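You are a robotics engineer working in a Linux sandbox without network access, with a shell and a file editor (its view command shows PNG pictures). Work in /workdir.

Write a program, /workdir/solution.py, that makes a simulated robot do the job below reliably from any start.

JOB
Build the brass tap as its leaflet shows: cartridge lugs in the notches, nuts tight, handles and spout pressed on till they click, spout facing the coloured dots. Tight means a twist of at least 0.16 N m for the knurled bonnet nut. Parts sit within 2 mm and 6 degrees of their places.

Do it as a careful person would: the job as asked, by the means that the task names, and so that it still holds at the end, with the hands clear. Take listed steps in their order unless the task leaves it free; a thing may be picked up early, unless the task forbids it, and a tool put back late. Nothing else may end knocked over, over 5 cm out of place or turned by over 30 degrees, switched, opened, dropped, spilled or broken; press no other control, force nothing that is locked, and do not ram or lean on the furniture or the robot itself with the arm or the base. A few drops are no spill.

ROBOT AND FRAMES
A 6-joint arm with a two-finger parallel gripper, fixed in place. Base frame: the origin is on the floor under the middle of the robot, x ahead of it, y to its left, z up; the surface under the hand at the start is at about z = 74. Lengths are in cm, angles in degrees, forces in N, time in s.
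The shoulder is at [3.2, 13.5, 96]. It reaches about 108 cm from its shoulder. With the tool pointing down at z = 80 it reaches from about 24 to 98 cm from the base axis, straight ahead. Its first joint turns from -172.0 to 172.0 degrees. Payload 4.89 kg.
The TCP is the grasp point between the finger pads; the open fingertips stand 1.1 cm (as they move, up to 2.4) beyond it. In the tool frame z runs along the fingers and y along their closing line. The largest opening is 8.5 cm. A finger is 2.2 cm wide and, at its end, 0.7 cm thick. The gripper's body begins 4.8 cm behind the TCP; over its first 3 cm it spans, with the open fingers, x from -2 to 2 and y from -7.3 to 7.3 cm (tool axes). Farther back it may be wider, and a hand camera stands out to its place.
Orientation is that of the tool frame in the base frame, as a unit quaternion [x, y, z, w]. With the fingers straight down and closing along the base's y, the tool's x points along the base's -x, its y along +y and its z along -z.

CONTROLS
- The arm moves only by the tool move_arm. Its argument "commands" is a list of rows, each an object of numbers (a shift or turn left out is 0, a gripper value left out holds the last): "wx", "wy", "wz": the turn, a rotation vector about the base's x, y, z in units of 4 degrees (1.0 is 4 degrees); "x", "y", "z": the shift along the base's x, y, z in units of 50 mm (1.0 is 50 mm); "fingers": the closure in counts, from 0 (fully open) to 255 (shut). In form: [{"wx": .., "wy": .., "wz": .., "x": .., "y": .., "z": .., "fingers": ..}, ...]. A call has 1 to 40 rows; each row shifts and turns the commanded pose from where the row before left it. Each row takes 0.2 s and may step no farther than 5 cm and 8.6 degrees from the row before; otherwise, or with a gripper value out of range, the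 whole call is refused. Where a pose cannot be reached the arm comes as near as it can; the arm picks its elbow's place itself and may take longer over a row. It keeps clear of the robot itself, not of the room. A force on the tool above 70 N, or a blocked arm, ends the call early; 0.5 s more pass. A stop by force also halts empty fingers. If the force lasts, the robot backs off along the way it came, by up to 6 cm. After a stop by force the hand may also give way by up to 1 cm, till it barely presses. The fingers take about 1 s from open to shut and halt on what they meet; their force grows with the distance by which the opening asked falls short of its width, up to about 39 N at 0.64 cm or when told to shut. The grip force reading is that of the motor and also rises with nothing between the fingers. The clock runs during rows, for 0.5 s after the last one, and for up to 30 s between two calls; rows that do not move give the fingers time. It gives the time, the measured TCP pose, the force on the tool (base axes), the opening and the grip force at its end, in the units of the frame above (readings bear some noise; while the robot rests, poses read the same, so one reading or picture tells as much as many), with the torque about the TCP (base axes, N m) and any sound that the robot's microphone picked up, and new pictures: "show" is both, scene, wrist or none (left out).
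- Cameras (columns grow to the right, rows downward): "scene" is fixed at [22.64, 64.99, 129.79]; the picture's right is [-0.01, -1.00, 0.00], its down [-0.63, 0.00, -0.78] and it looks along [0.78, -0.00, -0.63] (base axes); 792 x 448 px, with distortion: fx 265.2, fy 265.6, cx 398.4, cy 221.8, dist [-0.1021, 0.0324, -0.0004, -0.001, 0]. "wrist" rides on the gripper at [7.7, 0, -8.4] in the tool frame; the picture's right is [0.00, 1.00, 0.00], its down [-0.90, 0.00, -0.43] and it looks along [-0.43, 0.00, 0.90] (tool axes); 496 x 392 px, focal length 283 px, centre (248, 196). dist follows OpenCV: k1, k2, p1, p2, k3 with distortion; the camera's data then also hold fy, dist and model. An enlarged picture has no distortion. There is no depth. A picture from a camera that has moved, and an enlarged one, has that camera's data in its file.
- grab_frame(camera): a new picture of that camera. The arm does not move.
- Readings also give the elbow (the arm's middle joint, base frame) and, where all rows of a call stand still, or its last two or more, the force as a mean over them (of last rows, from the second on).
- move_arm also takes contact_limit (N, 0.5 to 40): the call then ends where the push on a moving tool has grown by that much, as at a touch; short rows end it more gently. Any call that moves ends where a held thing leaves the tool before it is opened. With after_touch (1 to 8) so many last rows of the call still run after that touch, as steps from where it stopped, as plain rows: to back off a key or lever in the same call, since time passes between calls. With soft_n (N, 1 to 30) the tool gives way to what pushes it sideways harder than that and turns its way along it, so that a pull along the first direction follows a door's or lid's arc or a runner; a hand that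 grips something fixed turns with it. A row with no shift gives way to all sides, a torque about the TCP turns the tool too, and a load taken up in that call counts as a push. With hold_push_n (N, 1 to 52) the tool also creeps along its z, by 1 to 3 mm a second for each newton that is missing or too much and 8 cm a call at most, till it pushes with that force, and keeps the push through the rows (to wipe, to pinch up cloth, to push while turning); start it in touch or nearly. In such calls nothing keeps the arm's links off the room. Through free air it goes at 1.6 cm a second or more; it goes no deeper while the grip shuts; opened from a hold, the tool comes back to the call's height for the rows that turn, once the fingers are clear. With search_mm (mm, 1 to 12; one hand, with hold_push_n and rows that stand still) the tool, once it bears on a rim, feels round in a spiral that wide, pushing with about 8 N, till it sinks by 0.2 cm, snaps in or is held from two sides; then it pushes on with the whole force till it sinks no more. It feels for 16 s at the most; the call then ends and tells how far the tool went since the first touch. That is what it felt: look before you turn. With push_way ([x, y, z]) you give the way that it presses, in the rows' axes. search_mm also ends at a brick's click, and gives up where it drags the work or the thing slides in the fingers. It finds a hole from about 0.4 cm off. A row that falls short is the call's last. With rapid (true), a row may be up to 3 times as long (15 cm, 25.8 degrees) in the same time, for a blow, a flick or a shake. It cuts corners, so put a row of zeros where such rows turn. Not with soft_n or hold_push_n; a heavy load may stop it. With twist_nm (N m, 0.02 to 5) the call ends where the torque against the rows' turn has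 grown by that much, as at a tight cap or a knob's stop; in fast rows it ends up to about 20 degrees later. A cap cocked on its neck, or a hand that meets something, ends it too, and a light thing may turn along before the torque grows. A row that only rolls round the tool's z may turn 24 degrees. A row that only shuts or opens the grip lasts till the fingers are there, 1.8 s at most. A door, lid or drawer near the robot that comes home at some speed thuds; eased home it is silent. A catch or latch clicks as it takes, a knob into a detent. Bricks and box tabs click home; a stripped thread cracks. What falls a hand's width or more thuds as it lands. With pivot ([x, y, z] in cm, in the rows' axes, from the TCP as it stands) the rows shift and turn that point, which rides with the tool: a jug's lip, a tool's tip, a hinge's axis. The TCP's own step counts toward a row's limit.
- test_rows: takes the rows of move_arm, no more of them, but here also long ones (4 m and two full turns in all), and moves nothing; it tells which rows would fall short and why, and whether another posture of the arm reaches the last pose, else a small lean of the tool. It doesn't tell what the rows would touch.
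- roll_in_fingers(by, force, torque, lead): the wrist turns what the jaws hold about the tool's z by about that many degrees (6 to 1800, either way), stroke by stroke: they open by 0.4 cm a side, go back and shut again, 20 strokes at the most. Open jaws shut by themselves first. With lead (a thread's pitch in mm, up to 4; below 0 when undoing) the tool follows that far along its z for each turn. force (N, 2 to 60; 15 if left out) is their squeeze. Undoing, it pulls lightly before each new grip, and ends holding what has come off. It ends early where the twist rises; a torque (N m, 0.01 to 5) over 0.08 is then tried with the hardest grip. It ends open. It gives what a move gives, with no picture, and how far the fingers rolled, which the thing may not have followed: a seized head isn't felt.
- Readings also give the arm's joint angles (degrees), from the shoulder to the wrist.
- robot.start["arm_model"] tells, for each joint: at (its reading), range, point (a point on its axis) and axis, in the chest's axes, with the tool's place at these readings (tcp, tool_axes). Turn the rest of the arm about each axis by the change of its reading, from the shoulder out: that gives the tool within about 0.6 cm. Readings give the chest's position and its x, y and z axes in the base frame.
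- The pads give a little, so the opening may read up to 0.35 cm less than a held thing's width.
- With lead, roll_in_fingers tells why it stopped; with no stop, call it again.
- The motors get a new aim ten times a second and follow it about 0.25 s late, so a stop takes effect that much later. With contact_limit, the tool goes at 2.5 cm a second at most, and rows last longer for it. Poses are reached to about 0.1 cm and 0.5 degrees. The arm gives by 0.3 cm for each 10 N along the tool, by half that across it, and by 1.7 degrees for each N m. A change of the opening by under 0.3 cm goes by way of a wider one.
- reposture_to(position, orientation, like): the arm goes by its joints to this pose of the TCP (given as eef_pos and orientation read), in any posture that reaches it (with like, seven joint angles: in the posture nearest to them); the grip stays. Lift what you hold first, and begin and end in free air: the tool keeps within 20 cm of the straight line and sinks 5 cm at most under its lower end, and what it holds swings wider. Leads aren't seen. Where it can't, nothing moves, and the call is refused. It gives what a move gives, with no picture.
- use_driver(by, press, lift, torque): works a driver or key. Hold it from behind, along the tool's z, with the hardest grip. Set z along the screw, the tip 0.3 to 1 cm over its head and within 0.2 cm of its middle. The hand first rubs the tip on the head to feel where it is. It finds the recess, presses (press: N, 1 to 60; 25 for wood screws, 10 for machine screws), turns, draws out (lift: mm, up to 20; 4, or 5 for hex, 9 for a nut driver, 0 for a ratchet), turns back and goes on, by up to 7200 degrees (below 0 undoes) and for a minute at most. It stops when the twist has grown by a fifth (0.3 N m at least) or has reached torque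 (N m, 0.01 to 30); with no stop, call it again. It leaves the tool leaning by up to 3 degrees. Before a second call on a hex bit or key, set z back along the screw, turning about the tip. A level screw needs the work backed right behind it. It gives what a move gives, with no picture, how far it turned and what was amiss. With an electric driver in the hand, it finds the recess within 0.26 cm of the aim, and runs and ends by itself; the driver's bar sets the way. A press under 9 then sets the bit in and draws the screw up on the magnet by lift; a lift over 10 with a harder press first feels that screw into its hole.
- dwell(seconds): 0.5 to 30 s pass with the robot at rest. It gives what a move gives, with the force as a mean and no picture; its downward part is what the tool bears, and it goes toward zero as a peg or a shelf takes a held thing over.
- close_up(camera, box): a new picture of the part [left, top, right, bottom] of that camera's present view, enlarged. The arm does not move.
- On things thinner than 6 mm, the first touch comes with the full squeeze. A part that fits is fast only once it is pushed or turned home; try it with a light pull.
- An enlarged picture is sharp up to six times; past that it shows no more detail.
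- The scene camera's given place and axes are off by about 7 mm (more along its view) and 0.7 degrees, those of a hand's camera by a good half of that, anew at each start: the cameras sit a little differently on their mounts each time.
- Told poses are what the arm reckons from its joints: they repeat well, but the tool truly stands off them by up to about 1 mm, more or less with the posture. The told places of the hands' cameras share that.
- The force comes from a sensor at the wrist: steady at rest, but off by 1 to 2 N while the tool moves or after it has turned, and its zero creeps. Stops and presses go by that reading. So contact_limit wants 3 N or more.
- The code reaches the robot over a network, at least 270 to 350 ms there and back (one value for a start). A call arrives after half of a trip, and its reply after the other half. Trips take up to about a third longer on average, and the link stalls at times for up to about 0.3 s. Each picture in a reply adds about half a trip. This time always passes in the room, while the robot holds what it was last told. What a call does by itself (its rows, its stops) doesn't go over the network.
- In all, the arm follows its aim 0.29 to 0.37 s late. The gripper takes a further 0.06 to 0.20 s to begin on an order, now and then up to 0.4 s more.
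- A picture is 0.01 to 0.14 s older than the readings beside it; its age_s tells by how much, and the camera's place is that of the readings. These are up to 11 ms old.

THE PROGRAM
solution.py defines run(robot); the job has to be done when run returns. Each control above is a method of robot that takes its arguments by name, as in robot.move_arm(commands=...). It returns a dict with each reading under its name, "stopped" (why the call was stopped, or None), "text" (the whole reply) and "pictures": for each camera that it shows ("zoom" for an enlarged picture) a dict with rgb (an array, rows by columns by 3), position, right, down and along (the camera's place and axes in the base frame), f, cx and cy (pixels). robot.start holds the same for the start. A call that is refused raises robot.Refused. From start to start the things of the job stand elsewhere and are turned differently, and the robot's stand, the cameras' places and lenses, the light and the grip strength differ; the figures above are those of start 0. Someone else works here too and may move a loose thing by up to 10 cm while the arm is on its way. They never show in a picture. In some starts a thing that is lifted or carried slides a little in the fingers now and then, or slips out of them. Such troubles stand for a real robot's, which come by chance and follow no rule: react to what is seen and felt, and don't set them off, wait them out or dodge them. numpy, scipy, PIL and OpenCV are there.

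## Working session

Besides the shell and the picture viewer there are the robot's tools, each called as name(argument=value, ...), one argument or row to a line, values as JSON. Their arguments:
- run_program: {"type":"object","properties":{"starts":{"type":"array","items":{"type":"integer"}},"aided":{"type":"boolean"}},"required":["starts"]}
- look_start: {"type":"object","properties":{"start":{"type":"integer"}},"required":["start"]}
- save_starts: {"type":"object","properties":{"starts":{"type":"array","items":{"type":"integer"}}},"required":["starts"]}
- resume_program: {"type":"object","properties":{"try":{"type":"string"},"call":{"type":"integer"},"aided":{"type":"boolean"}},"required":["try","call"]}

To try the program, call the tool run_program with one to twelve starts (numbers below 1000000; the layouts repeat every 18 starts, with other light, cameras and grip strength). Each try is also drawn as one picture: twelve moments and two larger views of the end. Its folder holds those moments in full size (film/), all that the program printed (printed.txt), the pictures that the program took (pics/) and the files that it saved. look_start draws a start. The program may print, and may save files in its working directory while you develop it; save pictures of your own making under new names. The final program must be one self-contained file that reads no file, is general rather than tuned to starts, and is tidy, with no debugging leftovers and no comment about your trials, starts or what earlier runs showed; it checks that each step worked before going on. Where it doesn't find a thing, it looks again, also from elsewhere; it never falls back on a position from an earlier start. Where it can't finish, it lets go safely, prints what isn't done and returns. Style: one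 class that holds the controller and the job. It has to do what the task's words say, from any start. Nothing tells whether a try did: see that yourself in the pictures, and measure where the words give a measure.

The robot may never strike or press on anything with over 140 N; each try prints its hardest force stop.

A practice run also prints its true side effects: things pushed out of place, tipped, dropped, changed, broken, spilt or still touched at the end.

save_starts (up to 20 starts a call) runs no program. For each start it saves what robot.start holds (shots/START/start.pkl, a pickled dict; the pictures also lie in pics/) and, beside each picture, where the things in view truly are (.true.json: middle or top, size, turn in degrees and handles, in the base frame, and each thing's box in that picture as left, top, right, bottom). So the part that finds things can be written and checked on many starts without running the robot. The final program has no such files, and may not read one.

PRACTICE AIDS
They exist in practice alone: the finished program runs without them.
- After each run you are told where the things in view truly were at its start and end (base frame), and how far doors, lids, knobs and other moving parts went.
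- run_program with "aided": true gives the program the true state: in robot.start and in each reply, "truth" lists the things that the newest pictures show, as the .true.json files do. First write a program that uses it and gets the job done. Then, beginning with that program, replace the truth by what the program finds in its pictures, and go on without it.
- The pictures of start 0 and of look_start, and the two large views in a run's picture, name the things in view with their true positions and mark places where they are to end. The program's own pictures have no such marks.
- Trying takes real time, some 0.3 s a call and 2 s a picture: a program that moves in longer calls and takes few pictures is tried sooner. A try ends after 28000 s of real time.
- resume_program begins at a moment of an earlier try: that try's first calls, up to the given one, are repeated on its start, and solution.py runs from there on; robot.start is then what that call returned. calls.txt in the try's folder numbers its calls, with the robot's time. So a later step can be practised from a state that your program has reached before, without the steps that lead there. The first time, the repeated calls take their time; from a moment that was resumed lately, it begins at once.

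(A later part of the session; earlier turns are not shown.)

```bash
cd /workdir && cat src/10_head.py src/20_shapes.py src/30_arm.py
```

```text
"""Builds the brass bar tap: cartridges, bonnet nuts, handles, collar and spout.

Lengths are in cm and angles in degrees. Poses are 4 x 4 matrices in the robot's base frame.
The tap frame has its origin on the table under the middle post, x pointing away from the
coloured dots and y towards the red one; the bench frame is where the tap frame first was.
A part's frame has its origin in the middle of its foot.
"""
import re
from itertools import product
from types import SimpleNamespace as Record

import cv2
import numpy as np
from scipy.optimize import least_squares
from scipy.spatial.transform import Rotation

X, Y, Z = np.eye(3)


def unit(v):
    return v / (np.linalg.norm(v, axis=-1, keepdims=True) + 1e-12)


def angle(a, b):
    return np.degrees(np.arccos(np.clip(np.sum(unit(a) * unit(b), -1), -1, 1)))


def ramp(values, low, high):
    return np.clip((values - low) / (high - low), 0, 1)


def pose(position=(0, 0, 0), axes=np.eye(3)):
    result = np.eye(4)
    result[:3, :3], result[:3, 3] = axes, position
    return result


def turn(vector):
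    return pose(axes=cv2.Rodrigues(np.radians(np.asarray(vector, float)))[0])


def turn_of(matrix):
    return Rotation.from_matrix(matrix[:3, :3]).as_rotvec(degrees=True)


def turn_about(point, vector):
    return pose(point) @ turn(vector) @ pose(-np.asarray(point))


def swing(a, b):
    """The shortest turn that takes direction a to direction b."""
    axis = np.cross(a, b)
    if np.linalg.norm(axis) < 1e-9:
        axis = np.cross(a, (0.6, 0.8, 0.01))
    return unit(axis) * angle(a, b)


def inverse(frame):
    return pose(-frame[:3, 3] @ frame[:3, :3], frame[:3, :3].T)


def apply(frame, points):
    return np.asarray(points, float) @ frame[:3, :3].T + frame[:3, 3]


def apply_each(frames, points):
    return points @ frames[:, :3, :3].transpose(0, 2, 1) + frames[:, None, :3, 3]


def ring(angles):
    angles = np.radians(angles)
    return np.stack([np.cos(angles), np.sin(angles), np.zeros_like(angles)], -1)


def grid(*ranges):
    return np.array(list(product(*ranges)), float)


def box(low, high):
    """A solid is (pose of its middle, half sizes, whether it is round about its z)."""
    low, high = np.array(low, float), np.array(high, float)
    return pose((low + high) / 2), (high - low) / 2, False


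def rod(start, end, radius):
    start, end = np.array(start, float), np.array(end, float)
    half = np.array([radius, radius, np.linalg.norm(end - start) / 2])
    return pose((start + end) / 2) @ turn(swing(Z, end - start)), half, True


def placed(frame, solids):
    return [(frame @ middle, half, is_round) for middle, half, is_round in solids]


def distance_to(solids, points):
    """The signed distance from each point to the nearest solid."""
    nearest = np.full(points.shape[:-1], 99.0)
    for middle, half, is_round in solids:
        local = np.abs((points - middle[:3, 3]) @ middle[:3, :3])
        if is_round:
            local[..., 0], local[..., 1] = np.hypot(local[..., 0], local[..., 1]), -99
        local -= half
        outside = np.sqrt((np.maximum(local, 0) ** 2).sum(-1))
        nearest = np.minimum(nearest, outside + np.minimum(local.max(-1), 0))
    return nearest


# The robot.
MOUNT = pose((7.69, 0, -8.42)) @ turn(-25.5 * Y) @ turn(90 * Z)
FULL_OPENING = 8.52
PAD_HALF = 1.1
SHOULDER = np.array([6.0, 0.0, 96.0])
UPPER_ARM, FOREARM, SIDE_STEP, WRIST_LINK, HAND_LENGTH = 42.5, 39.2, 13.4, 10.0, 24.2

# The tap body in the tap frame, and what is fixed around it in the bench frame.
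TABLE_LEVEL = 74.0
BOARD_TOP, BLOCK_TOP, PLATE_TOP, SOCKET_TOP, POST_TOP = 1.17, 5.6, 7.1, 9.75, 10.3
SIDE = {"red": 7.5, "blue": -7.5}
DOTS = {colour: np.array([-4.15, y, 5.66]) for colour, y in SIDE.items()}
DOT_RADIUS = 0.89
TABLE = box((-35.5, -62, -4), (46, 62, 0))
BOARD = box((-9, -37, -1), (21, 37, BOARD_TOP))
BLOCK = box((-5.5, -12.5, 0), (5.5, 12.5, BLOCK_TOP))
BRASS_BODY = [box((-2.5, -7.5, 5), (2.5, 7.5, PLATE_TOP)), rod((0, 0, 7), (0, 0, POST_TOP), 1.48)] + [
    rod((0, y, 5), (0, y, top), radius) for y in SIDE.values() for top, radius in ((PLATE_TOP, 2.5), (SOCKET_TOP, 1.4))]
RESTS = [box((6, 19, 0), (10, 32, 2.2)), box((-5.2, -30.7, 0), (8.1, -29.5, 2.8)),
         box((4.75, -22.7, 0), (8.1, -21.5, 2.8))]
WALLS = [box((46, -90, -50), (60, 150, 150)), box((-90, -75, -50), (60, -62, 150)), box((24, -62, 62), (46, 62, 70))]
LEAFLET_WIDTH, LEAFLET_LENGTH, LEAFLET_LEAN, LEAFLET_DEPTH = 42.0, 29.7, 27.0, 19.3
CLUTTER_TOP = 7.4
CLUTTER = box((-35.5, -62, 0), (46, 62, CLUTTER_TOP))
ROOM_ON_POSTS = [rod((0, y, PLATE_TOP), (0, y, 14.5), 2.0) for y in (0, *SIDE.values())]
ROOM_FOR_SPOUT = [box((-60, -70, 0), (60, 70, 20)), rod((0, 0, 0), (0, 0, 30), 12)]
STATIONS = [(2, -26), (2, 0), (2, 28), (15, 30), (15, 3), (15, -24)]
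RESTING_SPOTS = [(-12, 0, 45), (-12, 22, 36), (-12, -22, 36), (0, 22, 40)]
OUTER_STATIONS = [(-14, -24), (-14, 0), (-14, 24), (-6, 47), (16, 47), (28, 34), (28, -34), (6, -46)]

# The parts. An outline lists (radius, height, stuff of the surface up to the next corner).
BRASS, PAINT, DARK = range(3)
OUTLINES = {
    "cartridge": [(0, 0, PAINT), (0.97, 0.08, PAINT), (1.01, 0.67, DARK), (1.01, 0.84, PAINT), (1, 2.7, PAINT),
                  (0.74, 2.7, BRASS), (0.75, 4, BRASS), (0.65, 4.12, BRASS), (0.4, 4.1, BRASS), (0.4, 5.49, BRASS),
                  (0.3, 5.6, BRASS), (0, 5.6, BRASS)],
    "nut": [(1.4, 0.05, BRASS), (1.8, 0.03, BRASS), (1.83, 1.2, BRASS), (1.8, 1.41, BRASS), (1.66, 1.6, BRASS),
            (0.81, 1.55, DARK), (0.8, 1.25, BRASS), (1.35, 1.25, BRASS), (1.4, 0.05, BRASS)],
    "handle": [(0, 1.5, DARK), (0.8, 1.5, DARK), (0.88, 0, BRASS), (1.79, 0.02, BRASS), (1.86, 0.16, BRASS),
               (1.88, 2, BRASS), (1.83, 2.35, PAINT), (1.84, 2.8, PAINT), (1.76, 2.95, PAINT), (0, 3.1, PAINT)],
    "collar": [(1.55, 0.05, BRASS), (2.28, 0, BRASS), (2.3, 0.7, BRASS), (1.85, 2.1, BRASS), (1.56, 2.1, BRASS),
               (1.55, 0.05, BRASS)],
    "spout": [(0, 0, DARK), (0.78, 0, BRASS), (0.9, 0.15, BRASS), (0.9, 0.7, DARK), (0.9, 0.9, BRASS),
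              (0.9, 1.5, DARK), (0.9, 1.7, BRASS), (0.9, 2.85, BRASS), (1.72, 2.85, BRASS), (1.72, 3.75, BRASS),
              (0.95, 4.3, BRASS), (0.95, 15.55, None), (0, 15.55, None)],
}
OUTLET = [(0, 0, DARK), (1.07, 0, BRASS), (1.07, 1.7, BRASS), (0.95, 1.7, BRASS), (0.95, 4.15, None), (0, 4.15, None)]
BEND_RADIUS, BEND_HEIGHT, TUBE_RADIUS = 5.0, 15.55, 0.95
LUGS = [box((0.9, -0.2, 2.32), (1.3, 0.2, 2.7)), box((-1.3, -0.2, 2.32), (-0.9, 0.2, 2.7))]
# The cylinders that fill a part: from which height to which, and their radius.
BULK = {"cartridge": [(0, 2.7, 1.01), (2.7, 4.12, 0.75), (4.1, 5.6, 0.4)], "nut": [(0, 1.6, 1.83)],
        "handle": [(0, 3.1, 1.88)], "collar": [(0, 1.2, 2.3), (1.2, 2.1, 2.1)],
        "spout": [(0, BEND_HEIGHT, TUBE_RADIUS), (2.85, 4.2, 1.72)]}
# Where a part is held: its width there, and from which height to which.
GRIPS = {"cartridge": (1.5, 2.82, 4.08), "nut": (3.66, 0.25, 1.4), "handle": (3.76, 0.7, 2.3),
         "collar": (4.6, 0.18, 0.9), "spout": (1.9, 9.2, 11.6)}
GRIPS_FROM_FOOT = {"cartridge": (2.02, 0.15, 2.1), "nut": (3.66, 0.1, 1.35), "handle": (3.76, 0.2, 2.5),
                   "collar": (4.6, 0.0, 1.85)}
# What a grip costs that needs a second one: by the tool's lean from the part's axis, and across the part's two ends.
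LEANING_GRIP_COSTS, END_TO_END_COST = {15: 79, 30: 88, 45: 97, 55: 123, 90: 165}, 190
# The heights of a part's foot in the tap frame: where it meets the tap, where it comes to rest, and at the end.
LEVELS = {"cartridge": (SOCKET_TOP, 7.4, 7.1), "nut": (12.7, 9.1, 8.6), "handle": (12.7, 10.42, 10.42),
          "collar": (POST_TOP, 7.1, 7.1), "spout": (POST_TOP, 7.5, 7.5)}
STEPS = [("cartridge", "red"), ("cartridge", "blue"), ("nut", "red"), ("nut", "blue"), ("handle", "red"),
         ("handle", "blue"), ("collar", "middle"), ("spout", "middle")]
PAINTED, CLICKING = ("cartridge", "handle"), ("handle", "spout")
TRIES_PER_STEP = 10
NUT_TORQUE, NUT_PITCH_MM = 0.25, 1.5
CELL = 0.02
PART_TURNS = [turn(heading * Z) @ turn(lean * Y) for lean in range(0, 181, 15)
              for heading in np.linspace(0, 360, max(1, round(20 * np.sin(np.radians(lean)))), endpoint=False)]
SPOUT_TURNS = [turn(heading * Z) @ turn(tip * X + roll * Y) @ turn(side * X) for heading in range(0, 360, 10)
               for side in (-90, 90) for tip, roll in ((0, 0), (-22, 0), (22, 0), (0, -28), (0, 28))]
SPOUT_TURNS += [turn(heading * Z) for heading in range(0, 360, 10)]


def lathe(outline, frame=np.eye(4), spacing=0.3):
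    """Samples a turned piece as rows of creases, barrels and skin.

    A crease is (point, course, length), a barrel (middle, axis, length, radius, flare)
    and a bit of skin (point, normal, area, stuff).
    """
    creases, barrels, skin = [], [], []
    for before, (r0, h0, stuff), (r1, h1, _) in zip(outline[:1] + outline, outline, outline[1:]):
        if stuff is None:
            continue
        length = np.hypot(r1 - r0, h1 - h0)
        coming, going = np.array([r0 - before[0], h0 - before[1]]), np.array([r1 - r0, h1 - h0])
        faint = before[2] == stuff and min(np.linalg.norm(coming), length) > 0.6 and angle(coming, going) < 25
        count = 0 if faint else int(2 * np.pi * r0 / spacing)
        for out in ring(np.arange(count) * 360 / max(count, 1)):
            creases.append([*(out * r0 + h0 * Z), *np.cross(Z, out), 2 * np.pi * r0 / count])
        steps = int(np.ceil(length / spacing))
        for t in (np.arange(steps) + 0.5) / steps:
            r, h = r0 + (r1 - r0) * t, h0 + (h1 - h0) * t
            if h1 - h0 > 0.19:
                barrels.append([0, 0, h, *Z, length / steps, r, (r1 - r0) / (h1 - h0)])
            count = max(int(2 * np.pi * r / spacing / 1.3), 4)
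            for out in ring(np.arange(count) * 360 / count):
                normal = (out * (h1 - h0) - Z * (r1 - r0)) / length
                skin.append([*(out * r + h * Z), *normal, 2 * np.pi * r / count * length / steps, stuff])
    rows = [np.array(creases).reshape(-1, 7), np.array(barrels), np.array(skin)]
    for row in rows:
        row[:, :3], row[:, 3:6] = apply(frame, row[:, :3]), row[:, 3:6] @ frame[:3, :3].T
    return rows


def make_shape(kind):
    """A part's model: what the camera can see of it, and the solids that fill it."""
    outline = OUTLINES[kind]
    pieces = [lathe(outline, spacing=0.45 if kind == "spout" else 0.3)]
    solids = [rod(low * Z, high * Z, radius) for low, high, radius in BULK[kind]]
    if kind == "spout":
        outlet = pose((-2 * BEND_RADIUS, 0, BEND_HEIGHT - OUTLET[-1][1]))
        pieces.append(lathe(OUTLET, outlet, 0.45))
        solids += placed(outlet, [rod(0 * Z, OUTLET[-1][1] * Z, OUTLET[1][0])])
        for bend in np.arange(5, 180, 10.0):
            frame = turn_about((-BEND_RADIUS, 0, BEND_HEIGHT), -bend * Y) @ pose(BEND_HEIGHT * Z)
            pieces.append(lathe([(TUBE_RADIUS, -0.44, BRASS), (TUBE_RADIUS, 0.44, BRASS)], frame, 0.45))
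            pieces[-1][0] = np.empty((0, 7))
            if bend % 30 == 15:
                solids += placed(frame, [rod(-1.55 * Z, 1.55 * Z, TUBE_RADIUS + 0.1)])
    creases, barrels, skin = (np.vstack(rows) for rows in zip(*pieces))
    lugs = lug_faces = np.empty((0, 7))
    if kind == "cartridge":
        solids += LUGS
        flanks = [[x, y, h, *X, 0.1] for x, y, h in product((1.08, 1.16, 1.24), (-0.2, 0.2), (2.32, 2.7))]
        tips = [[1.3, y, h, *Y, 0.1] for y, h in product((-0.1, 0, 0.1), (2.32, 2.7))]
        corners = [[1.3, y, h, *Z, 0.1] for y, h in product((-0.2, 0.2), (2.43, 2.54, 2.65))]
        lugs = np.array(flanks + tips + corners)
        lug_faces = np.array([[1.2, y, 2.7, *Z, 0] for y in (-0.1, 0.1)] + [[1.3, y, 2.54, *X, 0] for y in (-0.1, 0.1)])
        lugs, lug_faces = (np.vstack([rows, rows * (-1, 1, 1, 1, 1, 1, 1)]) for rows in (lugs, lug_faces))
    section = np.zeros((int(17 / CELL), int(2.5 / CELL)), np.uint8)
    cv2.fillPoly(section, [np.round(np.array([corner[:2] for corner in outline]) / CELL).astype(np.int32)], 1)
    hull = np.vstack([creases[:, :3], lugs[:, :3], skin[:, :3]])
    middle = np.array([-BEND_RADIUS, 0, BEND_HEIGHT + 1]) if kind == "spout" else hull[:, 2].max() / 2 * Z
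    return Record(creases=creases, lugs=lugs, lug_faces=lug_faces, barrels=barrels, skin=skin, solids=solids,
                  fins=LUGS if len(lugs) else [],
                  section=cv2.erode(section, np.ones((4, 4), np.uint8)), hull=hull, sparse_skin=hull[::7],
                  height=hull[:, 2].max(), middle=middle, radius=np.linalg.norm(hull - middle, axis=1).max())


class TapBuilder:
    """Finds the parts with the wrist camera and assembles them in the leaflet's order."""

    def __init__(self, robot):
        self.robot = robot
        self.reading_bias = np.zeros(3)
        self.camera_fix = np.eye(4)
        self.tap = None
        self.bench = None
        self.leaflet = None
        self.surveyed = False
        self.shapes = {kind: make_shape(kind) for kind in OUTLINES}
        self.loose = []
        self.fitted = []
        self.unseen = {}
        self.held = None
        self.clicked = False
        self.knocks = 0
        self.doubt = 0
        self.dice = np.random.default_rng(0)
        self.last_spot = (0, 0)
        self.take_reading(robot.start)
        self.first_view = self.take_view(robot.start["pictures"]["wrist"], trust=1.0)

    # ------------------------------------------------------------------ the arm

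    def take_reading(self, reply):
        self.reply = reply
        self.tool = pose(reply["eef_pos"] + self.reading_bias, Rotation.from_quat(reply["orientation"]).as_matrix())
        self.width = reply["width"]
        self.force = np.array(reply["ft_force"], float)
        for sound in re.findall("snap|click|pop", str(reply.get("heard"))):
            self.clicked = sound != "pop"
        if self.held and "left the tool" in (reply["stopped"] or ""):
            self.lose_hold()

    def lose_hold(self):
        part, self.held = self.held, None
        part.pose = self.tool @ part.in_hand
        self.lose_track(part)
        self.set_fingers(part.width + 1)
        raise RuntimeError(f"the {part.kind} left the fingers")

    def lose_track(self, part):
        """Keeps the arm out of the room that a part may stick up into until it has been found again."""
        self.forget(part)
        if part.kind == "spout":
            self.unseen["spout"] = ROOM_FOR_SPOUT
        elif self.gap_to_posts(part.pose[:3, 3]) < 4:
            self.unseen[part.kind] = ROOM_ON_POSTS

    def gap_to_posts(self, points):
        return distance_to(placed(self.tap, ROOM_ON_POSTS), points).min()

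    def send(self, rows, **options):
        """Runs rows of (shift, turn); returns whether they all ran."""
        commands = [dict(zip(("x", "y", "z", "wx", "wy", "wz"), map(float, np.r_[shift / 5, spin / 4])))
                    for shift, spin in rows]
        for first in range(0, len(commands), 40):
            self.take_reading(self.robot.move_arm(commands=commands[first:first + 40], **options))
            if self.reply["stopped"]:
                return False
        return True

    def follow(self, poses, **options):
        before = [self.tool] + list(poses[:-1])
        return self.send([(b[:3, 3] - a[:3, 3], turn_of(b @ inverse(a))) for a, b in zip(before, poses)], **options)

    def move(self, goal, step=3.5, **options):
        return self.follow(self.line(self.tool, goal, step), **options)

    def approach(self, goal, step):
        """Goes to the goal gently; returns False if something is in the way."""
        return any(self.move(goal, step, contact_limit=6) or np.linalg.norm((goal - self.tool)[:3, 3]) < 0.25
                   for _ in range(2))

    def set_fingers(self, width):
        counts = int(np.clip(round((FULL_OPENING - width) * 30), 0, 255))
        self.take_reading(self.robot.move_arm(commands=[{"fingers": counts}]))

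    @staticmethod
    def arm_plane(position, pointing):
        """The wrist's middle, the arm's outward and sideways directions, and the fifth joint's axis."""
        wrist = position - HAND_LENGTH * pointing
        offset = wrist[..., :2] - SHOULDER[:2]
        reach = np.maximum(np.linalg.norm(offset, axis=-1), SIDE_STEP)
        heading = np.degrees(np.arctan2(offset[..., 1], offset[..., 0]) - np.arcsin(SIDE_STEP / reach))
        outward, sideways = ring(heading), ring(heading + 90)
        return wrist, outward, sideways, unit(np.cross(pointing, sideways))

    def roll_of(self, tools):
        """The last joint's angle at these tool poses."""
        fifth = self.arm_plane(tools[..., :3, 3], tools[..., :3, 2])[3]
        return np.degrees(np.arctan2(np.sum(fifth * tools[..., :3, 1], -1), -np.sum(fifth * tools[..., :3, 0], -1)))

    def tool_at(self, position, pointing, roll):
        back = -self.arm_plane(position, pointing)[3]
        return pose(position, np.stack([back, np.cross(pointing, back), pointing], 1)) @ turn(roll * Z)

    def arm_joints(self, tools):
        """The wrist, the link before it, the forearm's end and the elbow, and whether the arm gets there."""
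        wrist, outward, sideways, fifth = self.arm_plane(tools[..., :3, 3], tools[..., :3, 2])
        link = wrist - WRIST_LINK * fifth
        end = link - SIDE_STEP * sideways
        span = np.linalg.norm(end - SHOULDER, axis=-1, keepdims=True)
        along = unit(end - SHOULDER)
        foot = (span ** 2 + UPPER_ARM ** 2 - FOREARM ** 2) / (2 * span)
        elbow = SHOULDER + foot * along + np.sqrt(np.maximum(UPPER_ARM ** 2 - foot ** 2, 0)) * np.cross(along, sideways)
        reachable = ((span[..., 0] < UPPER_ARM + FOREARM - 0.9) & (np.sum((end - SHOULDER) * outward, -1) > 12)
                     & (span[..., 0] > 20) & (np.abs(self.roll_of(tools)) < 166) & (tools[..., 2, 2] < -0.45))
        return wrist, link, end, elbow, reachable

    def line(self, start, goal, step):
        """Poses along a straight way, with the last joint turning through its own range."""
        rolls = self.roll_of(np.array([start, goal]))
        lean = swing(start[:3, 2], goal[:3, 2])
        length = np.linalg.norm(goal[:3, 3] - start[:3, 3])
        count = int(np.ceil(max(length / step, np.linalg.norm(turn_of(goal @ inverse(start))) / 7.5, 1)))
        while True:
            poses = [self.tool_at(start[:3, 3] * (1 - t) + goal[:3, 3] * t, apply(turn(lean * t), start[:3, 2]),
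                                  rolls[0] * (1 - t) + rolls[1] * t) for t in np.arange(1, count + 1) / count]
            widest = max(np.linalg.norm(turn_of(b @ inverse(a))) for a, b in zip([start] + poses, poses))
            if widest < 8.3:
                return poses
            count = int(count * widest / 8) + 1

    # ------------------------------------------------------------------ keeping clear

    @staticmethod
    def fingertip(width):
        """How far the fingertips stand beyond the grasp point at this opening."""
        return np.sqrt(5.715 ** 2 - (width / 2 - 0.65) ** 2) - 3.285

    def hand_balls(self, width):
        """Balls (x, y, z, radius) in the tool frame that fill the fingers, the gripper and the camera."""
        tip, half = self.fingertip(width), width / 2
        finger = [grid(np.linspace(-PAD_HALF, PAD_HALF, 4), (half, half + 0.75), (tip, tip - 0.8, tip - 1.8), (0,))]
        for out, back, radius in ((0.95, 1.4, 0.6), (1.15, 2.5, 0.75), (1.45, 3.6, 0.9), (2.0, 4.8, 1.1)):
            finger.append(grid((radius - 1.3, 1.3 - radius), (half + out,), (tip - back,), (radius,)))
        finger.append([(0, 2.4 + half * 0.7, -4.6, 1.6), (0, 4.2 + half / 4, -6.6, 2.1), (0, 4.9, -9.2, 2.1)])
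        finger = np.vstack(finger)
        body = [(0, -2, -6.8, 2.1), (0, 2, -6.8, 2.1), (0, 0, -10.5, 4), (0, 0, -14, 4), (0, 0, -18, 4.3),
                (-4.4, 0, -8.6, 2.3), (-4.4, 0, -11.5, 2.3), (8.3, 0, -9.6, 2.3), (5.5, 0, -11.3, 1.2)]
        return np.vstack([finger, finger * (1, -1, 1, 1), body])

    def obstacles(self, without=None):
        if self.tap is None:
            return [box((-200, -200, 0), (200, 200, TABLE_LEVEL + 15))]
        parts = [part for part in self.loose + self.fitted if part is not without]
        return (placed(self.bench, [TABLE, BOARD] + RESTS + WALLS) + self.leaflet_solids()
                + placed(self.tap, [BLOCK] + BRASS_BODY) + self.solids_of(*parts))

    def keep_out(self):
        """The obstacles, and the room in which a loose part may stand unseen."""
        if self.tap is None:
            return self.obstacles()
        return self.obstacles() + placed(self.bench, [CLUTTER]) + placed(self.tap, sum(self.unseen.values(), []))

    def leaflet_solids(self):
        """The leaflet, or all the room that it may take up while it hasn't been seen."""
        seen = self.leaflet is not None
        frame, half = (self.leaflet, LEAFLET_WIDTH / 2 + 0.5) if seen else (self.bench @ pose(22 * X), 40)
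        prop = [box((0.52 * top, -half, top - 5), (LEAFLET_DEPTH, half, top)) for top in range(5, 26, 5)]
        sheet = placed(turn(LEAFLET_LEAN * Y), [box((-0.3, -half, 0), (0.3, half, LEAFLET_LENGTH))])
        return placed(frame, prop + sheet)

    def solids_of(self, *parts):
        return [solid for part in parts for solid in placed(part.pose, self.shapes[part.kind].solids)]

    def middle_of(self, part):
        return apply(part.pose, self.shapes[part.kind].middle)

    def clearance(self, tools, solids, width=None, with_load=True):
        """The least gap between the robot and the solids at each tool pose; -9 where it can't be reached."""
        tools = np.asarray(tools).reshape(-1, 4, 4)
        balls = self.hand_balls(self.width if width is None else width)
        if self.held and with_load:
            skin = self.shapes[self.held.kind].sparse_skin
            balls = np.vstack([balls, np.c_[apply(self.held.in_hand, skin), np.zeros(len(skin))]])
        wrist, link, end, elbow, reachable = self.arm_joints(tools)
        arm = [wrist, wrist - 4 * tools[:, :3, 2], (wrist + link) / 2, link, link + (link - wrist) * 0.3,
               (link + end) / 2] + [end + (elbow - end) * t for t in np.arange(0, 0.8, 0.1)]
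        points = np.concatenate([apply_each(tools, balls[:, :3]), np.stack(arm, 1)], 1)
        radii = np.r_[balls[:, 3], np.full(len(arm), 5.0)]
        return np.where(reachable, (distance_to(solids, points) - radii).min(1), -9.0)

    def route(self, goal):
        """The corners of a clear way to the goal, or None."""
        solids = self.keep_out()
        start = self.tool
        gaps = np.minimum(self.clearance([start, goal], solids), 1.8) - 0.25
        ways = [[goal]]
        for back, inward, rise in product((0, 7), (0, 6, 14), (0, 3, 6, 10, 15, 21, 28)):
            way = [start @ pose(-back * Z)]
            for end in (way[0], goal):
                position = end[:3, 3] - inward * unit((end[:3, 3] - SHOULDER) * (1, 1, 0))
                position[2] = max(way[0][2, 3], goal[2, 3]) + rise
                way.append(pose(position, end[:3, :3]))
            ways.append(way + [goal])
        for way in ways:
            for a, b in zip([start] + way, way):
                poses = np.array(self.line(a, b, 1.2))
                need = np.minimum(1.5, np.minimum(*[gap + 0.12 * np.linalg.norm(poses[:, :3, 3] - end[:3, 3], axis=1)
                                                    for gap, end in zip(gaps, (start, goal))]))
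                if np.any(self.clearance(poses, solids) < need):
                    break
            else:
                return [b for a, b in zip([start] + way, way) if not np.allclose(a, b, atol=1e-3)]
        return None

    def travel(self, goal):
        """Goes to the goal round all known things; returns whether it got there."""
        way = self.route(goal)
        if way is not None and not all(self.move(corner) for corner in way):
            self.knocks += 1
            raise RuntimeError("the arm met something on its way")
        return way is not None

    def withdraw(self, least=3.0):
        """Backs the hand and its load out of the layer of loose parts by the clearest straight way."""
        balls, solids, back = self.hand_balls(self.width), self.obstacles(), -self.tool[:3, 2]
        lowest = np.min(apply(self.tool, balls[:, :3])[:, 2] - balls[:, 3])
        ways = [Z, Z + back, back, back - 0.5 * unit((self.tool[:3, 3] - SHOULDER) * (1, 1, 0))]
        if self.held:
            skin = apply(self.tool @ self.held.in_hand, self.shapes[self.held.kind].hull)
            lowest = min(lowest, skin[:, 2].min())
            if self.gap_to_posts(skin) < 0:
                ways = [Z]
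        rise = max(least, self.tap[2, 3] + CLUTTER_TOP + 1 - lowest)
        choices = []
        for (rank, way), extra in product(enumerate(ways), (0, 3, 6, 9)):
            shift = (rise + extra) * way / way[2]
            poses = [pose(t * shift) @ self.tool for t in np.linspace(0.9 / (rise + extra), 1, 14)]
            room = self.clearance(poses[-1], solids, self.width if self.held else FULL_OPENING)[0]
            choices.append((min(self.clearance(poses, solids).min(), 0.4) + 0.15 * min(room, 2) - 0.1 * rank
                            - 0.01 * extra, shift))
        shift = max(choices, key=lambda choice: choice[0])[1]
        goal = pose(shift) @ self.tool
        if not (self.move(pose(shift * 2.5 / shift[2]) @ self.tool, step=0.9) and self.move(goal, step=2.5)):
            self.knocks += 1
            raise RuntimeError("the arm met something as it backed off")
```

```bash
cd /workdir && cat src/40_camera.py
```

```text
    # ------------------------------------------------------------------ the camera

    def take_view(self, picture, trust=0.3):
        """Wraps a wrist picture; its pose is steadier than the arm's own reading and corrects that."""
        axes = np.stack([picture["right"], picture["down"], picture["along"]], 1)
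        told = pose(picture["position"], Rotation.from_matrix(axes).as_matrix())
        self.tool = told @ inverse(MOUNT)
        self.reading_bias += trust * (self.tool[:3, 3] - self.reply["eef_pos"] - self.reading_bias)
        return Record(rgb=picture["rgb"], told=told, camera=told @ self.camera_fix, f=picture["f"], tool=self.tool,
                      centre=np.array([picture["cx"], picture["cy"]]) - 0.5, width=self.width, cache={})

    def snap(self):
        return self.take_view(self.robot.grab_frame(camera="wrist")["pictures"]["wrist"])

    def lens_at(self, tool):
        """What the whole wrist picture would be at this tool pose, without its pixels."""
        return Record(camera=tool @ MOUNT @ self.camera_fix, f=self.first_view.f, centre=self.first_view.centre,
                      tool=tool, width=self.width)

    def zoom(self, point, radius):
        """An enlarged picture of the ball round a point."""
        lens = self.lens_at(self.tool)
        size = np.array(self.first_view.rgb.shape[1::-1])
        middle, depth = self.project(lens, point)
        stretch = np.hypot(1, np.linalg.norm(middle - lens.centre) / lens.f)
        half = size / 2 * np.clip(lens.f * radius * stretch / max(depth, 1) / (size[1] / 2), 0.17, 1)
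        middle = np.clip(middle, half, size - half)
        corners = [int(round(v)) for v in np.r_[middle - half, middle + half]]
        return self.take_view(self.robot.close_up(camera="wrist", box=corners)["pictures"]["zoom"])

    @staticmethod
    def project(view, points):
        local = (points - view.camera[:3, 3]) @ view.camera[:3, :3]
        return local[..., :2] / np.maximum(local[..., 2:], 1e-3) * view.f + view.centre, local[..., 2]

    @staticmethod
    def rays(view, pixels):
        flat = (np.asarray(pixels, float) - view.centre) / view.f
        return unit(np.concatenate([flat, np.ones_like(flat[..., :1])], -1)) @ view.camera[:3, :3].T

    def on_level(self, view, pixels, level):
        rays = self.rays(view, pixels)
        return view.camera[:3, 3] + rays * (level - view.camera[2, 3]) / np.minimum(rays[..., 2:], -1e-3)

    @staticmethod
    def sample(image, pixels):
        """The image's values at these pixels; zero outside it."""
        flat = pixels.reshape(-1, pixels.shape[-2], 2).astype(np.float32)
        values = cv2.remap(image, flat[..., 0], flat[..., 1], cv2.INTER_LINEAR)
        return values.reshape(pixels.shape[:-1] + image.shape[2:])

    def materials(self, view):
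        """How much each pixel looks like brass, red, blue or wood, from colour ratios that shadows leave alone."""
        if "materials" not in view.cache:
            rgb = cv2.GaussianBlur(view.rgb.astype(np.float32), (0, 0), 0.8)
            logs = np.log(rgb + 3)
            redness, warmth = logs[..., 0] - logs[..., 1], logs[..., 1] - logs[..., 2]
            lit = ramp(rgb.max(-1), 12, 26)
            brass = ramp(warmth - redness, 0.29, 0.45) * lit
            red = ramp(redness - warmth, 0.2, 0.4) * ramp(redness, 0.4, 0.6) * lit
            sheen = ramp(warmth - 2 * redness, 0.04, 0.14) * ramp(warmth, 0.13, 0.22) * ramp(rgb[..., 1], 110, 150)
            view.cache["materials"] = {
                "brass": brass, "red": red, "blue": ramp(-redness - warmth, 0.15, 0.45) * lit,
                "glare": np.maximum(ramp(rgb[..., :2].min(-1), 225, 245), sheen),
                "wood": ramp(redness + warmth, 0.45, 0.6) * (1 - brass) * (1 - red)}
        return view.cache["materials"]

    def pose_to_see(self, target, ranges, avoid=(), slant=25, rows=(90, 140, 190)):
        """Clear tool poses that show the target from a new direction, best first."""
        outward = unit((target - SHOULDER) * (1, 1, 0))
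        tools = []
        for lean, roll, row in product((0, 15, 30, 45), range(-150, 151, 30), rows):
            tool = self.tool_at(target + 10 * Z, apply(turn(lean * np.cross(outward, Z)), -Z), roll)
            lens = self.lens_at(tool)
            ray = self.rays(lens, (lens.centre[0], row))
            tools += [pose(target - reach * ray - lens.camera[:3, 3]) @ tool for reach in ranges]
        tools = np.array(tools)
        sight = target - (tools @ MOUNT)[:, :3, 3]
        cost = (np.abs(np.linalg.norm(sight, axis=1) - ranges[0]) + np.abs(angle(sight, -Z) - slant) / 5
                + angle(tools[:, :3, 2], -Z) / 8 + np.abs(self.roll_of(tools) - self.roll_of(self.tool)) / 40
                + np.abs(self.roll_of(tools)) / 60 + self.dice.uniform(0, 3 * min(self.doubt, 4), len(tools)))
        for view in avoid:
            cost += np.maximum(0, 36 - angle(sight, target - view.camera[:3, 3])) * 0.8
        solids = self.keep_out()
        screens = [solid for solid in self.obstacles() if distance_to([solid], target) > 1.5]
        way = target - unit(sight)[:, None] * np.arange(2, 14, 1.0)[:, None]
        cost += 6 * np.maximum(0, 2.2 - distance_to(screens, way).min(1))
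        order = [i for i in np.argsort(cost) if self.arm_joints(tools[i])[4]]
        return (tools[i] for i in order if self.clearance(tools[i], solids)[0] > 2)

    def go_and_see(self, target, ranges, **options):
        """Takes the camera to where it sees the target; returns whether it got there."""
        return any(self.travel(tool) for tool, _ in zip(self.pose_to_see(target, ranges, **options), range(6)))

    # ------------------------------------------------------------------ the tap body

    def dot_outline(self, view, colour):
        """Pixels round the edge of a coloured dot near where it is expected, or None."""
        material = self.materials(view)[colour]
        spot = apply(self.tap, DOTS[colour])
        outlines = cv2.findContours((material > 0.5).astype(np.uint8), cv2.RETR_EXTERNAL, cv2.CHAIN_APPROX_NONE)[0]
        for outline in sorted(outlines, key=len, reverse=True)[:4]:
            edge = self.on_level(view, outline[:, 0], spot[2])[:, :2].astype(np.float32)
            middle, radius = cv2.minEnclosingCircle(edge)
            if (abs(radius - DOT_RADIUS) < 0.2 and cv2.contourArea(edge) > 0.8 * np.pi * radius ** 2
                    and np.linalg.norm(middle - spot[:2]) < 2):
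                spokes = np.r_[middle, spot[2]] + ring(np.arange(0, 360, 9.0))[:, None] * np.linspace(
                    radius - 0.2, radius + 0.2, 41)[:, None]
                pixels = self.project(view, spokes)[0]
                logs = np.log(cv2.GaussianBlur(self.sample(view.rgb, pixels).astype(np.float32), (7, 1), 1.5) + 3)
                change = np.gradient(logs - logs.mean(-1, keepdims=True), axis=1)
                return pixels[np.arange(len(pixels)), np.linalg.norm(change, axis=-1).argmax(1)]
        return None

    def tap_from_dots(self, view):
        """The tap's pose from a red and a blue dot on wood with the brass plate behind them, or None."""
        materials, spots = self.materials(view), {}
        for colour in SIDE:
            _, _, stats, middles = cv2.connectedComponentsWithStats((materials[colour] > 0.5).astype(np.uint8))
            spots[colour] = [self.on_level(view, middle, TABLE_LEVEL + BLOCK_TOP)
                             for middle, area in zip(middles[1:], stats[1:, 4]) if area > 12]
        probes = [(DOTS[c] + 0.5 * ring(np.arange(0, 360, 45.0)), c) for c in SIDE]
        probes += [(DOTS[c] + 1.5 * ring(np.array([60.0, 90, 120, 240, 270, 300])), "wood") for c in SIDE]
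        probes += [(grid((-4.2,), range(-5, 6), (BLOCK_TOP,)), "wood"),
                   (grid((-1.8, 1.8), range(-8, 9), (PLATE_TOP,)), "brass")]
        best, best_score = None, 0.3
        for red, blue in product(spots["red"], spots["blue"]):
            if abs(np.linalg.norm(red - blue) - 15) < 1.5:
                side = unit(red - blue)
                tap = pose((red + blue) / 2, np.stack([np.cross(side, Z), side, Z], 1)) @ pose(-DOTS["red"] * (1, 0, 1))
                score = min(self.sample(materials[name], self.project(view, apply(tap, points))[0]).mean()
                            for points, name in probes)
                if score > best_score:
                    best, best_score = tap, score
        return best

    def place_tap(self, frame):
        """Takes a new pose for the tap body; the parts on it go along."""
        for part in self.fitted + self.loose:
            if part.side:
                part.pose = frame @ inverse(self.tap) @ part.pose
        self.tap = frame
        if self.bench is None:
            self.bench = frame

    def find_tap(self):
        """Sweeps the camera over the table until it shows the tap body."""
        found = self.tap_from_dots(self.snap()) if self.tap is None else None
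        heading = 15 if self.tap is None else np.degrees(np.arctan2(self.tap[1, 3], self.tap[0, 3]))
        for radius, aside in product((56, 42), (0, 25, -25, 50, -50)):
            if found is None and self.travel(self.tool_at(radius * ring(float(heading + aside)) + 109 * Z, -Z, 0)):
                found = self.tap_from_dots(self.snap())
        if found is not None:
            self.place_tap(found)
        return found is not None

    def tap_in_place(self):
        """Whether the dots, or the one that no part hides, are still where they were measured."""
        errors = []
        for colour in SIDE:
            spot = apply(self.tap, DOTS[colour])
            if self.go_and_see(spot, (22, 28, 34, 40), slant=20):
                view = self.zoom(spot, 2.6)
                outline = self.dot_outline(view, colour)
                if outline is not None:
                    shift = np.linalg.norm(self.on_level(view, outline, spot[2]).mean(0) - spot)
                    errors.append(shift / np.linalg.norm(view.camera[:3, 3] - spot))
        return bool(errors) and max(errors) < 0.006

    def locate_tap(self):
        """Makes sure of the tap's pose, measuring it anew unless it is seen not to have moved."""
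        self.set_fingers(FULL_OPENING)
        for _ in range(3):
            if self.surveyed and self.tap_in_place() or self.find_tap() and self.calibrate():
                return
        raise LookupError("the tap body is nowhere to be seen")

    def calibrate(self):
        """Finds the camera's true mounting and the tap's exact pose from the dots, seen from all round."""
        seen, misfit, before = [], 1.0, (self.camera_fix, self.tap)
        stations = ((0, 0, 20), (0, 22, 19), (-75, 10, 22), (-140, 20, 21), (0, -15, 27), (75, 10, 22), (140, 20, 21))
        for yaw, pitch, reach in stations:
            tool = self.tap @ turn(yaw * Z) @ turn((180 + pitch) * Y)
            camera = tool @ MOUNT
            tool = pose(apply(self.tap, (-4.15, 0, 7)) - reach * camera[:3, 2] - camera[:3, 3]) @ tool
            lifts = [pose(rise * Z) @ tool for rise in range(0, 9, 2)]
            clear = [lifted for lifted in lifts if self.clearance(lifted, self.keep_out())[0] > 3.5]
            if clear and self.travel(clear[0]):
                for colour in SIDE:
                    view = self.zoom(apply(self.tap, DOTS[colour]), 2.6)
                    outline = self.dot_outline(view, colour)
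                    if outline is not None:
                        seen.append((view, colour, outline))
                if len({colour for _, colour, _ in seen}) == 2:
                    misfit = self.fit_calibration(seen)
        if len(seen) < 7 or misfit > 0.05:
            self.camera_fix = before[0]
            self.place_tap(before[1])
            return False
        return True

    def fit_calibration(self, seen):
        def unpack(values):
            return pose(values[:3]) @ turn(values[3:6]), pose(values[6:9]) @ turn(values[9] * Z)

        def misfits(values):
            fix, tap = unpack(values)
            errors = []
            for view, colour, outline in seen:
                view.camera = view.told @ fix
                spot = apply(tap, DOTS[colour])
                errors.append(np.linalg.norm(self.on_level(view, outline, spot[2]) - spot, axis=1) - values[10])
            return np.concatenate(errors + [values[:6] * 0.04, [0.02 * (values[8] - TABLE_LEVEL)]])

        start = np.r_[self.camera_fix[:3, 3], turn_of(self.camera_fix),
                      self.tap[:3, 3], turn_of(self.tap)[2], DOT_RADIUS]
        result = least_squares(misfits, start, loss="soft_l1", f_scale=0.03)
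        self.camera_fix, tap = unpack(result.x)
        self.place_tap(tap)
        return np.median(np.abs(result.fun))
```

```bash
cd /workdir && cat src/50_fit.py
```

```text
    # ------------------------------------------------------------------ fitting a part's model to pictures

    def finger_solids(self, view):
        tip, half = self.fingertip(view.width), view.width / 2
        return placed(view.tool, [box((-1.2, low, tip - 6), (1.2, low + 2, tip + 0.03)) for low in (half, -half - 2)])

    def in_sight(self, shape, frame, view, rows, screens):
        """The rows whose points neither the part nor the screens hide, turned into the base frame."""
        toward = unit(apply(inverse(frame), view.camera[:3, 3]) - rows[:, :3])
        way = rows[:, None, :3] + toward[:, None] * np.geomspace(0.1, 4, 22)[:, None]
        cells = np.stack([np.hypot(way[..., 0], way[..., 1]), way[..., 2]], -1) / CELL
        hidden = self.sample(shape.section, cells).any(1)
        if screens is not None:
            hidden |= distance_to(shape.fins, way[:, :12:2]).min(1) < -0.015
            way = apply(frame, rows[:, None, :3] + toward[:, None] * np.geomspace(0.3, 9, 14)[:, None])
            hidden |= distance_to(screens + self.finger_solids(view), way).min(1) < 0
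            pixels = self.project(view, apply(frame, rows[:, :3]))[0]
            hidden |= np.any((pixels < 3) | (pixels > np.array(view.rgb.shape[1::-1]) - 4), axis=1)
        rows = rows[~hidden]
        return np.c_[apply(frame, rows[:, :3]), rows[:, 3:6] @ frame[:3, :3].T, rows[:, 6:]]

    def edges_of(self, shape, frame, view, screens=None, lugs=False):
        """Rows of (point, course, length) along the edges that the view would show."""
        middle, axis, length, radius, flare = np.split(shape.barrels, [3, 6, 7, 8], axis=1)
        eye = apply(inverse(frame), view.camera[:3, 3]) - middle
        height = np.sum(eye * axis, 1, keepdims=True)
        front = eye - height * axis
        cosine = (radius + flare * height) / np.linalg.norm(front, axis=1, keepdims=True)
        rows = [shape.creases] + [shape.lugs] * lugs
        for side in (-1, 1):
            out = cosine * unit(front) + side * np.sqrt(np.maximum(1 - cosine ** 2, 0)) * np.cross(axis, unit(front))
            rows.append(np.c_[middle + radius * out, unit(axis + flare * out), length][np.abs(cosine[:, 0]) < 0.97])
        return self.in_sight(shape, frame, view, np.vstack(rows), screens)

    def across_edges(self, view, edges):
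        """The edges' pixels, their normals in the picture, their seen lengths and the pixels to a cm."""
        pixels, depth = self.project(view, edges[:, :3])
        scale = view.f / np.maximum(depth, 1)
        course = (self.project(view, edges[:, :3] + 0.01 * edges[:, 3:6])[0] - pixels) * 100
        return pixels, unit(course[:, ::-1] * (1, -1)), edges[:, 6] * np.linalg.norm(course, axis=1) / scale, scale

    def skin_of(self, shape, frame, view, screens=None):
        """The pixels, seen areas and stuff of the bits of surface that the view would show."""
        skin = shape.skin.copy()
        skin[:, 6] *= np.sum(skin[:, 3:6] * unit(apply(inverse(frame), view.camera[:3, 3]) - skin[:, :3]), 1)
        skin = self.in_sight(shape, frame, view, skin[skin[:, 6] > 0.004], screens)
        return self.project(view, skin[:, :3])[0], skin[:, 6], skin[:, 7].astype(int)

    def likeness(self, view, colour):
        """For brass, paint and dark surfaces, how much each pixel speaks for (1) or against (-1) them."""
        found = self.materials(view)
        brass = np.maximum(found["brass"], 0.85 * found["glare"])
        paint = found[colour] if colour else 0 * brass
        return np.dstack([np.maximum(2 * brass - 1, -0.5 * found["wood"] - (1 - found["wood"])),
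                          np.maximum(2 * paint - 1, found["glare"] - 1), 0 * brass])

    @staticmethod
    def tones(rgb):
        """A picture's brightness and colour on scales where equal steps are equally telling."""
        logs = np.log(cv2.GaussianBlur(rgb.astype(np.float32), (0, 0), 0.7) + 14)
        grey = logs.mean(-1, keepdims=True)
        return 0.5 * grey + 1.5 * (logs - grey)

    def contrasts(self, view, edges, window):
        """The contrast along each edge at offsets across it, with the offsets in cm."""
        if "tones" not in view.cache:
            view.cache["tones"] = self.tones(view.rgb)
        pixels, normals, _, scale = self.across_edges(view, edges)
        step = max(0.5 / scale.mean(), window / 14)
        offsets = np.arange(-int(window / step) - 3, int(window / step) + 4) * step
        across = pixels[:, None] + (normals * scale[:, None])[:, None] * offsets[:, None]
        along = (normals[:, ::-1] * (1, -1) * scale[:, None])[:, None]
        limit = np.array(view.rgb.shape[1::-1]) - 1
        tones = sum(self.sample(view.cache["tones"], np.clip(across + shift * along, 0, limit))
                    for shift in (-0.06, 0, 0.06)) / 3
        jumps = tones[:, 4:] + tones[:, 3:-1] - tones[:, 1:-3] - tones[:, :-4]
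        return np.linalg.norm(jumps, axis=-1) / 2, offsets[2:-2]

    def refine(self, kind, frame, views, windows, screens=(), prior=None, lugs=False):
        """Moves the model till its edges lie on those in the pictures.

        The prior is (pose, point of the part, frame, spreads along and about that frame's axes).
        """
        shape = self.shapes[kind]
        for window in windows:
            pivot = apply(frame, shape.middle)
            rows, targets, weights = [], [], []
            for view in views:
                edges = self.edges_of(shape, frame, view, list(screens), lugs)
                if len(edges) < 5:
                    continue
                pixels, normals, lengths, scale = self.across_edges(view, edges)
                contrast, offsets = self.contrasts(view, edges, window)
                before, here, after = contrast[:, :-2], contrast[:, 1:-1], contrast[:, 2:]
                peaks = np.minimum(here, 0.3) * (here >= np.maximum(before, after))
                appeal = peaks / (1 + (offsets[1:-1] / window * 2) ** 2)
                best = np.arange(len(edges)), appeal.argmax(1)
                nudge = (after - before)[best] / np.maximum(2 * (2 * here - before - after)[best], 1e-6)
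                targets.append(offsets[1:-1][best[1]] + np.clip(nudge, -0.5, 0.5) * (offsets[1] - offsets[0]))
                weights.append(lengths * ramp(here[best], 0.03, 0.2) * (appeal[best] > 0))
                pull = np.c_[normals, -np.sum(normals * (pixels - view.centre), 1) / view.f] @ view.camera[:3, :3].T
                rows.append(np.c_[pull, np.radians(np.cross(edges[:, :3] - pivot, pull))])
            if not rows:
                break
            rows, targets, weights = np.vstack(rows), np.concatenate(targets), np.concatenate(weights)
            tie, slack = np.diag([1, 1, 1, 0.05, 0.05, 0.05]) * 0.08, np.zeros(6)
            if prior is not None:
                expected, point, basis, spreads = prior
                anchor, axes = apply(frame, point), basis[:3, :3].T
                lever = np.radians(np.cross(np.eye(3), anchor - pivot).T)
                tie = np.block([[axes, axes @ lever], [0 * axes, axes]]) * 0.03 / np.array(spreads)[:, None]
                slack = np.r_[axes @ (apply(expected, point) - anchor), axes @ turn_of(expected @ inverse(frame))]
                slack *= 0.03 / np.array(spreads)
            change = np.zeros(6)
            for _ in range(4):
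                trusted = weights / (1 + ((targets - rows @ change) / (0.35 * window)) ** 2)
                change = np.linalg.solve(rows.T @ (rows * trusted[:, None]) + tie.T @ tie,
                                         rows.T @ (targets * trusted) + tie.T @ slack)
            frame = pose(change[:3]) @ turn_about(pivot, change[3:]) @ frame
        return frame

    def judge(self, kind, colour, frame, views, screens=()):
        """The evidence for the part at this pose, and the shares of its edges and its colours that are there."""
        shape, sums = self.shapes[kind], np.zeros(4)
        for view in views:
            edges = self.edges_of(shape, frame, view, list(screens))
            pixels, areas, stuff = self.skin_of(shape, frame, view, list(screens))
            if min(len(edges), len(pixels)) > 5:
                lengths = self.across_edges(view, edges)[2]
                found = ramp(self.contrasts(view, edges, 0.03)[0].max(1), 0.04, 0.2)
                votes = self.sample(self.likeness(view, colour), pixels)[np.arange(len(stuff)), stuff]
                sums += lengths @ found, lengths.sum(), areas @ votes, areas.sum()
        return sums[0] - 0.45 * sums[1] + 1.5 * sums[2], sums[0] / max(sums[1], 1), sums[2] / max(sums[3], 1)

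    def weigh(self, kind, colour, frame, views, screens):
        """As judge, but a pose that sinks the part into something or doubles a fitted part counts for little."""
        solids = placed(self.bench, [TABLE, BOARD]) + placed(self.tap, [BLOCK])
        plugged = angle(frame[:3, 2], Z) < 12 and self.gap_to_posts(frame[:3, 3] + 2.5 * Z) < -1.5
        if not (plugged and kind in ("cartridge", "spout")):
            solids += placed(self.tap, BRASS_BODY) + self.solids_of(*self.fitted)
        depth = -distance_to(solids, apply(frame, self.shapes[kind].sparse_skin)).min()
        alike = [part for part in self.fitted if (part.kind == "cartridge") == (kind == "cartridge")]
        if kind != "spout":
            depth = max(depth, 0.8 - distance_to(self.solids_of(*alike), apply(frame, self.shapes[kind].middle)) * 2)
        evidence, edges, colours = self.judge(kind, colour, frame, views, screens)
        return evidence - 40 * max(depth - 0.42, 0), edges * (depth < 0.6), colours

    def coarse_poses(self, kind, colour, spot, views, turns, span):
        """For each turn of the part, the place near the spot that suits the pictures best; best first."""
        shape = self.shapes[kind]
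        cell = max(0.1, span / 18)
        shifts = grid(*[np.arange(-span, span + cell, 1.5 * cell)] * 3)
        shifts = shifts[np.linalg.norm(shifts, axis=1) < span]
        smalls = []
        for view in views:
            middle, depth = self.project(view, spot)
            zoom, half, reach = depth / view.f / cell, int((span + shape.radius) / cell * 1.5), int(1.3 * span / cell)
            warp = np.c_[zoom * np.eye(2), half - zoom * middle]
            shrunk = [cv2.warpAffine(cv2.GaussianBlur(image, (0, 0), 0.45 / zoom), warp, (2 * half, 2 * half),
                                     borderMode=cv2.BORDER_REPLICATE)
                      for image in (view.rgb, self.likeness(view, colour))]
            slopes = np.gradient(self.tones(shrunk[0]), axis=(1, 0))
            layers = [ramp(np.linalg.norm(slopes[0] * c + slopes[1] * s, axis=-1), 0.02, 0.08) - 0.45
                      for c, s, _ in ring(np.arange(0, 180, 22.5)).astype(np.float32)]
            layers = np.array(layers + list(1.5 * np.moveaxis(shrunk[1], -1, 0)))
            small = Record(camera=view.camera, f=view.f * zoom, centre=warp @ np.r_[view.centre, 1])
            small.patches = np.lib.stride_tricks.sliding_window_view(layers, (2 * reach + 1,) * 2, axis=(1, 2))
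            small.moved, small.reach = self.project(small, spot + shifts)[0] - half + reach, reach
            smalls.append(small)
        ranked = []
        for frame in turns:
            frame = pose(spot) @ frame @ pose(-shape.middle)
            lowest = apply(frame, shape.hull)[:, 2].min() + shifts[:, 2]
            total = -20 * np.maximum(self.tap[2, 3] - 0.2 - lowest, 0)
            for small in smalls:
                pixels, normals, lengths, _ = self.across_edges(small, self.edges_of(shape, frame, small))
                layer = np.round(np.arctan2(normals[:, 1], normals[:, 0]) * 8 / np.pi).astype(int) % 8
                bits, areas, stuff = self.skin_of(shape, frame, small)
                at = np.round(np.vstack([pixels, bits])).astype(int) - small.reach
                at = np.clip(at, 0, small.patches.shape[1] - 1)
                scores = np.tensordot(np.r_[lengths, areas].astype(np.float32),
                                      small.patches[np.r_[layer, 8 + stuff], at[:, 1], at[:, 0]], 1)
                total = total + self.sample(scores, small.moved)
            ranked.append((total.max(), pose(shifts[total.argmax()]) @ frame))
        return [frame for _, frame in sorted(ranked, key=lambda entry: -entry[0])]

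    def align_lugs(self, colour, frame, views, screens=(), span=90):
        """Turns a cartridge about its axis till its lugs lie on those in the pictures."""
        shape, scores = self.shapes["cartridge"], []
        turns = [frame @ turn(spin * Z) for spin in np.arange(-span, span, 2.5)]
        for turned in turns:
            score = 0
            for view in views:
                edges = self.in_sight(shape, turned, view, shape.lugs, list(screens))
                faces = self.in_sight(shape, turned, view, shape.lug_faces, list(screens))
                if min(len(edges), len(faces)):
                    found = ramp(self.contrasts(view, edges, 0.02)[0].max(1), 0.03, 0.2)
                    painted = self.sample(self.materials(view)[colour], self.project(view, faces[:, :3])[0])
                    score += self.across_edges(view, edges)[2] @ (found - 0.3) + 0.1 * np.sum(painted - 0.9)
            scores.append(score)
        return turns[int(np.argmax(scores))]

    def align_outlet(self, frame, view):
        """Turns the spout about its riser till its outlet lies on that in the picture."""
        spins = np.arange(-20, 20.1, 0.5)
        scores = [self.judge("spout", None, frame @ turn(spin * Z), [view])[0] - 0.05 * abs(spin) for spin in spins]
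        return frame @ turn(spins[np.argmax(scores)] * Z)

    def settle(self, kind, colour, frame, views, screens):
        """Nudges a fitted model for as long as that helps, since it may have caught on a shadow or a wrong edge."""
        nudges = [pose(way * axis) for axis, way in product((X, Y, Z), (-0.45, 0.45))]
        if kind == "spout":
            ends, legs = (0 * Z, 20 * Z - BEND_RADIUS * X), (0 * X, -2 * BEND_RADIUS * X)
            nudges = [turn_about(end, way * axis) for end, axis, way in product(ends, (X, Y), (-3, 3))]
            nudges += [turn_about(leg, way * Z) for leg, way in product(legs, (-7, 7))]
        best = (self.weigh(kind, colour, frame, views, screens), frame)
        for _ in range(4):
            verdict, frame = best
            frames = [self.refine(kind, frame @ nudge, views, (0.3, 0.22, 0.15, 0.1, 0.07), screens)
                      for nudge in nudges]
            best = max([best] + [(self.weigh(kind, colour, nudged, views, screens), nudged) for nudged in frames],
                       key=lambda entry: entry[0][0])
            if best[0][0] < verdict[0] + 2:
                break
        return best

    def recognise(self, kinds, colour, spot, views, span, guesses=()):
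        """The kind and pose of the part near the spot, lying any way round, with what judge says of it."""
        screens = self.screens_near(spot)
        found = []
        for kind in kinds:
            big, starts = kind == "spout", []
            for frame in self.coarse_poses(kind, colour, spot, views, SPOUT_TURNS if big else PART_TURNS, span):
                if len(starts) < 7 and all(np.abs(frame - other)[:3, ::2][:, not big:].max() > 0.2 for other in starts):
                    starts.append(frame)
            windows = (1.0, 0.8, 0.6, 0.4) * big + (0.3, 0.25, 0.2, 0.15, 0.1, 0.07)
            frames = [self.refine(kind, frame, views, windows, screens) for frame in starts + list(guesses)]
            frame = max(frames, key=lambda frame: self.weigh(kind, colour, frame, views, screens)[0])
            found.append((*self.settle(kind, colour, frame, views, screens), kind))
        verdict, frame, kind = max(found, key=lambda entry: entry[0][0])
        if kind == "cartridge":
            frame = self.align_lugs(colour, frame, views, screens)
        return kind, self.refine(kind, frame, views, (0.07, 0.05, 0.05), screens, lugs=True), verdict

    def screens_near(self, spot):
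        """The furniture and the fitted parts that may hide a bit of a part at this spot."""
        fixed = placed(self.bench, [BOARD] + RESTS) + placed(self.tap, [BLOCK] + BRASS_BODY)
        return [solid for solid in fixed + self.solids_of(*self.fitted) if distance_to([solid], spot) < 7]
```

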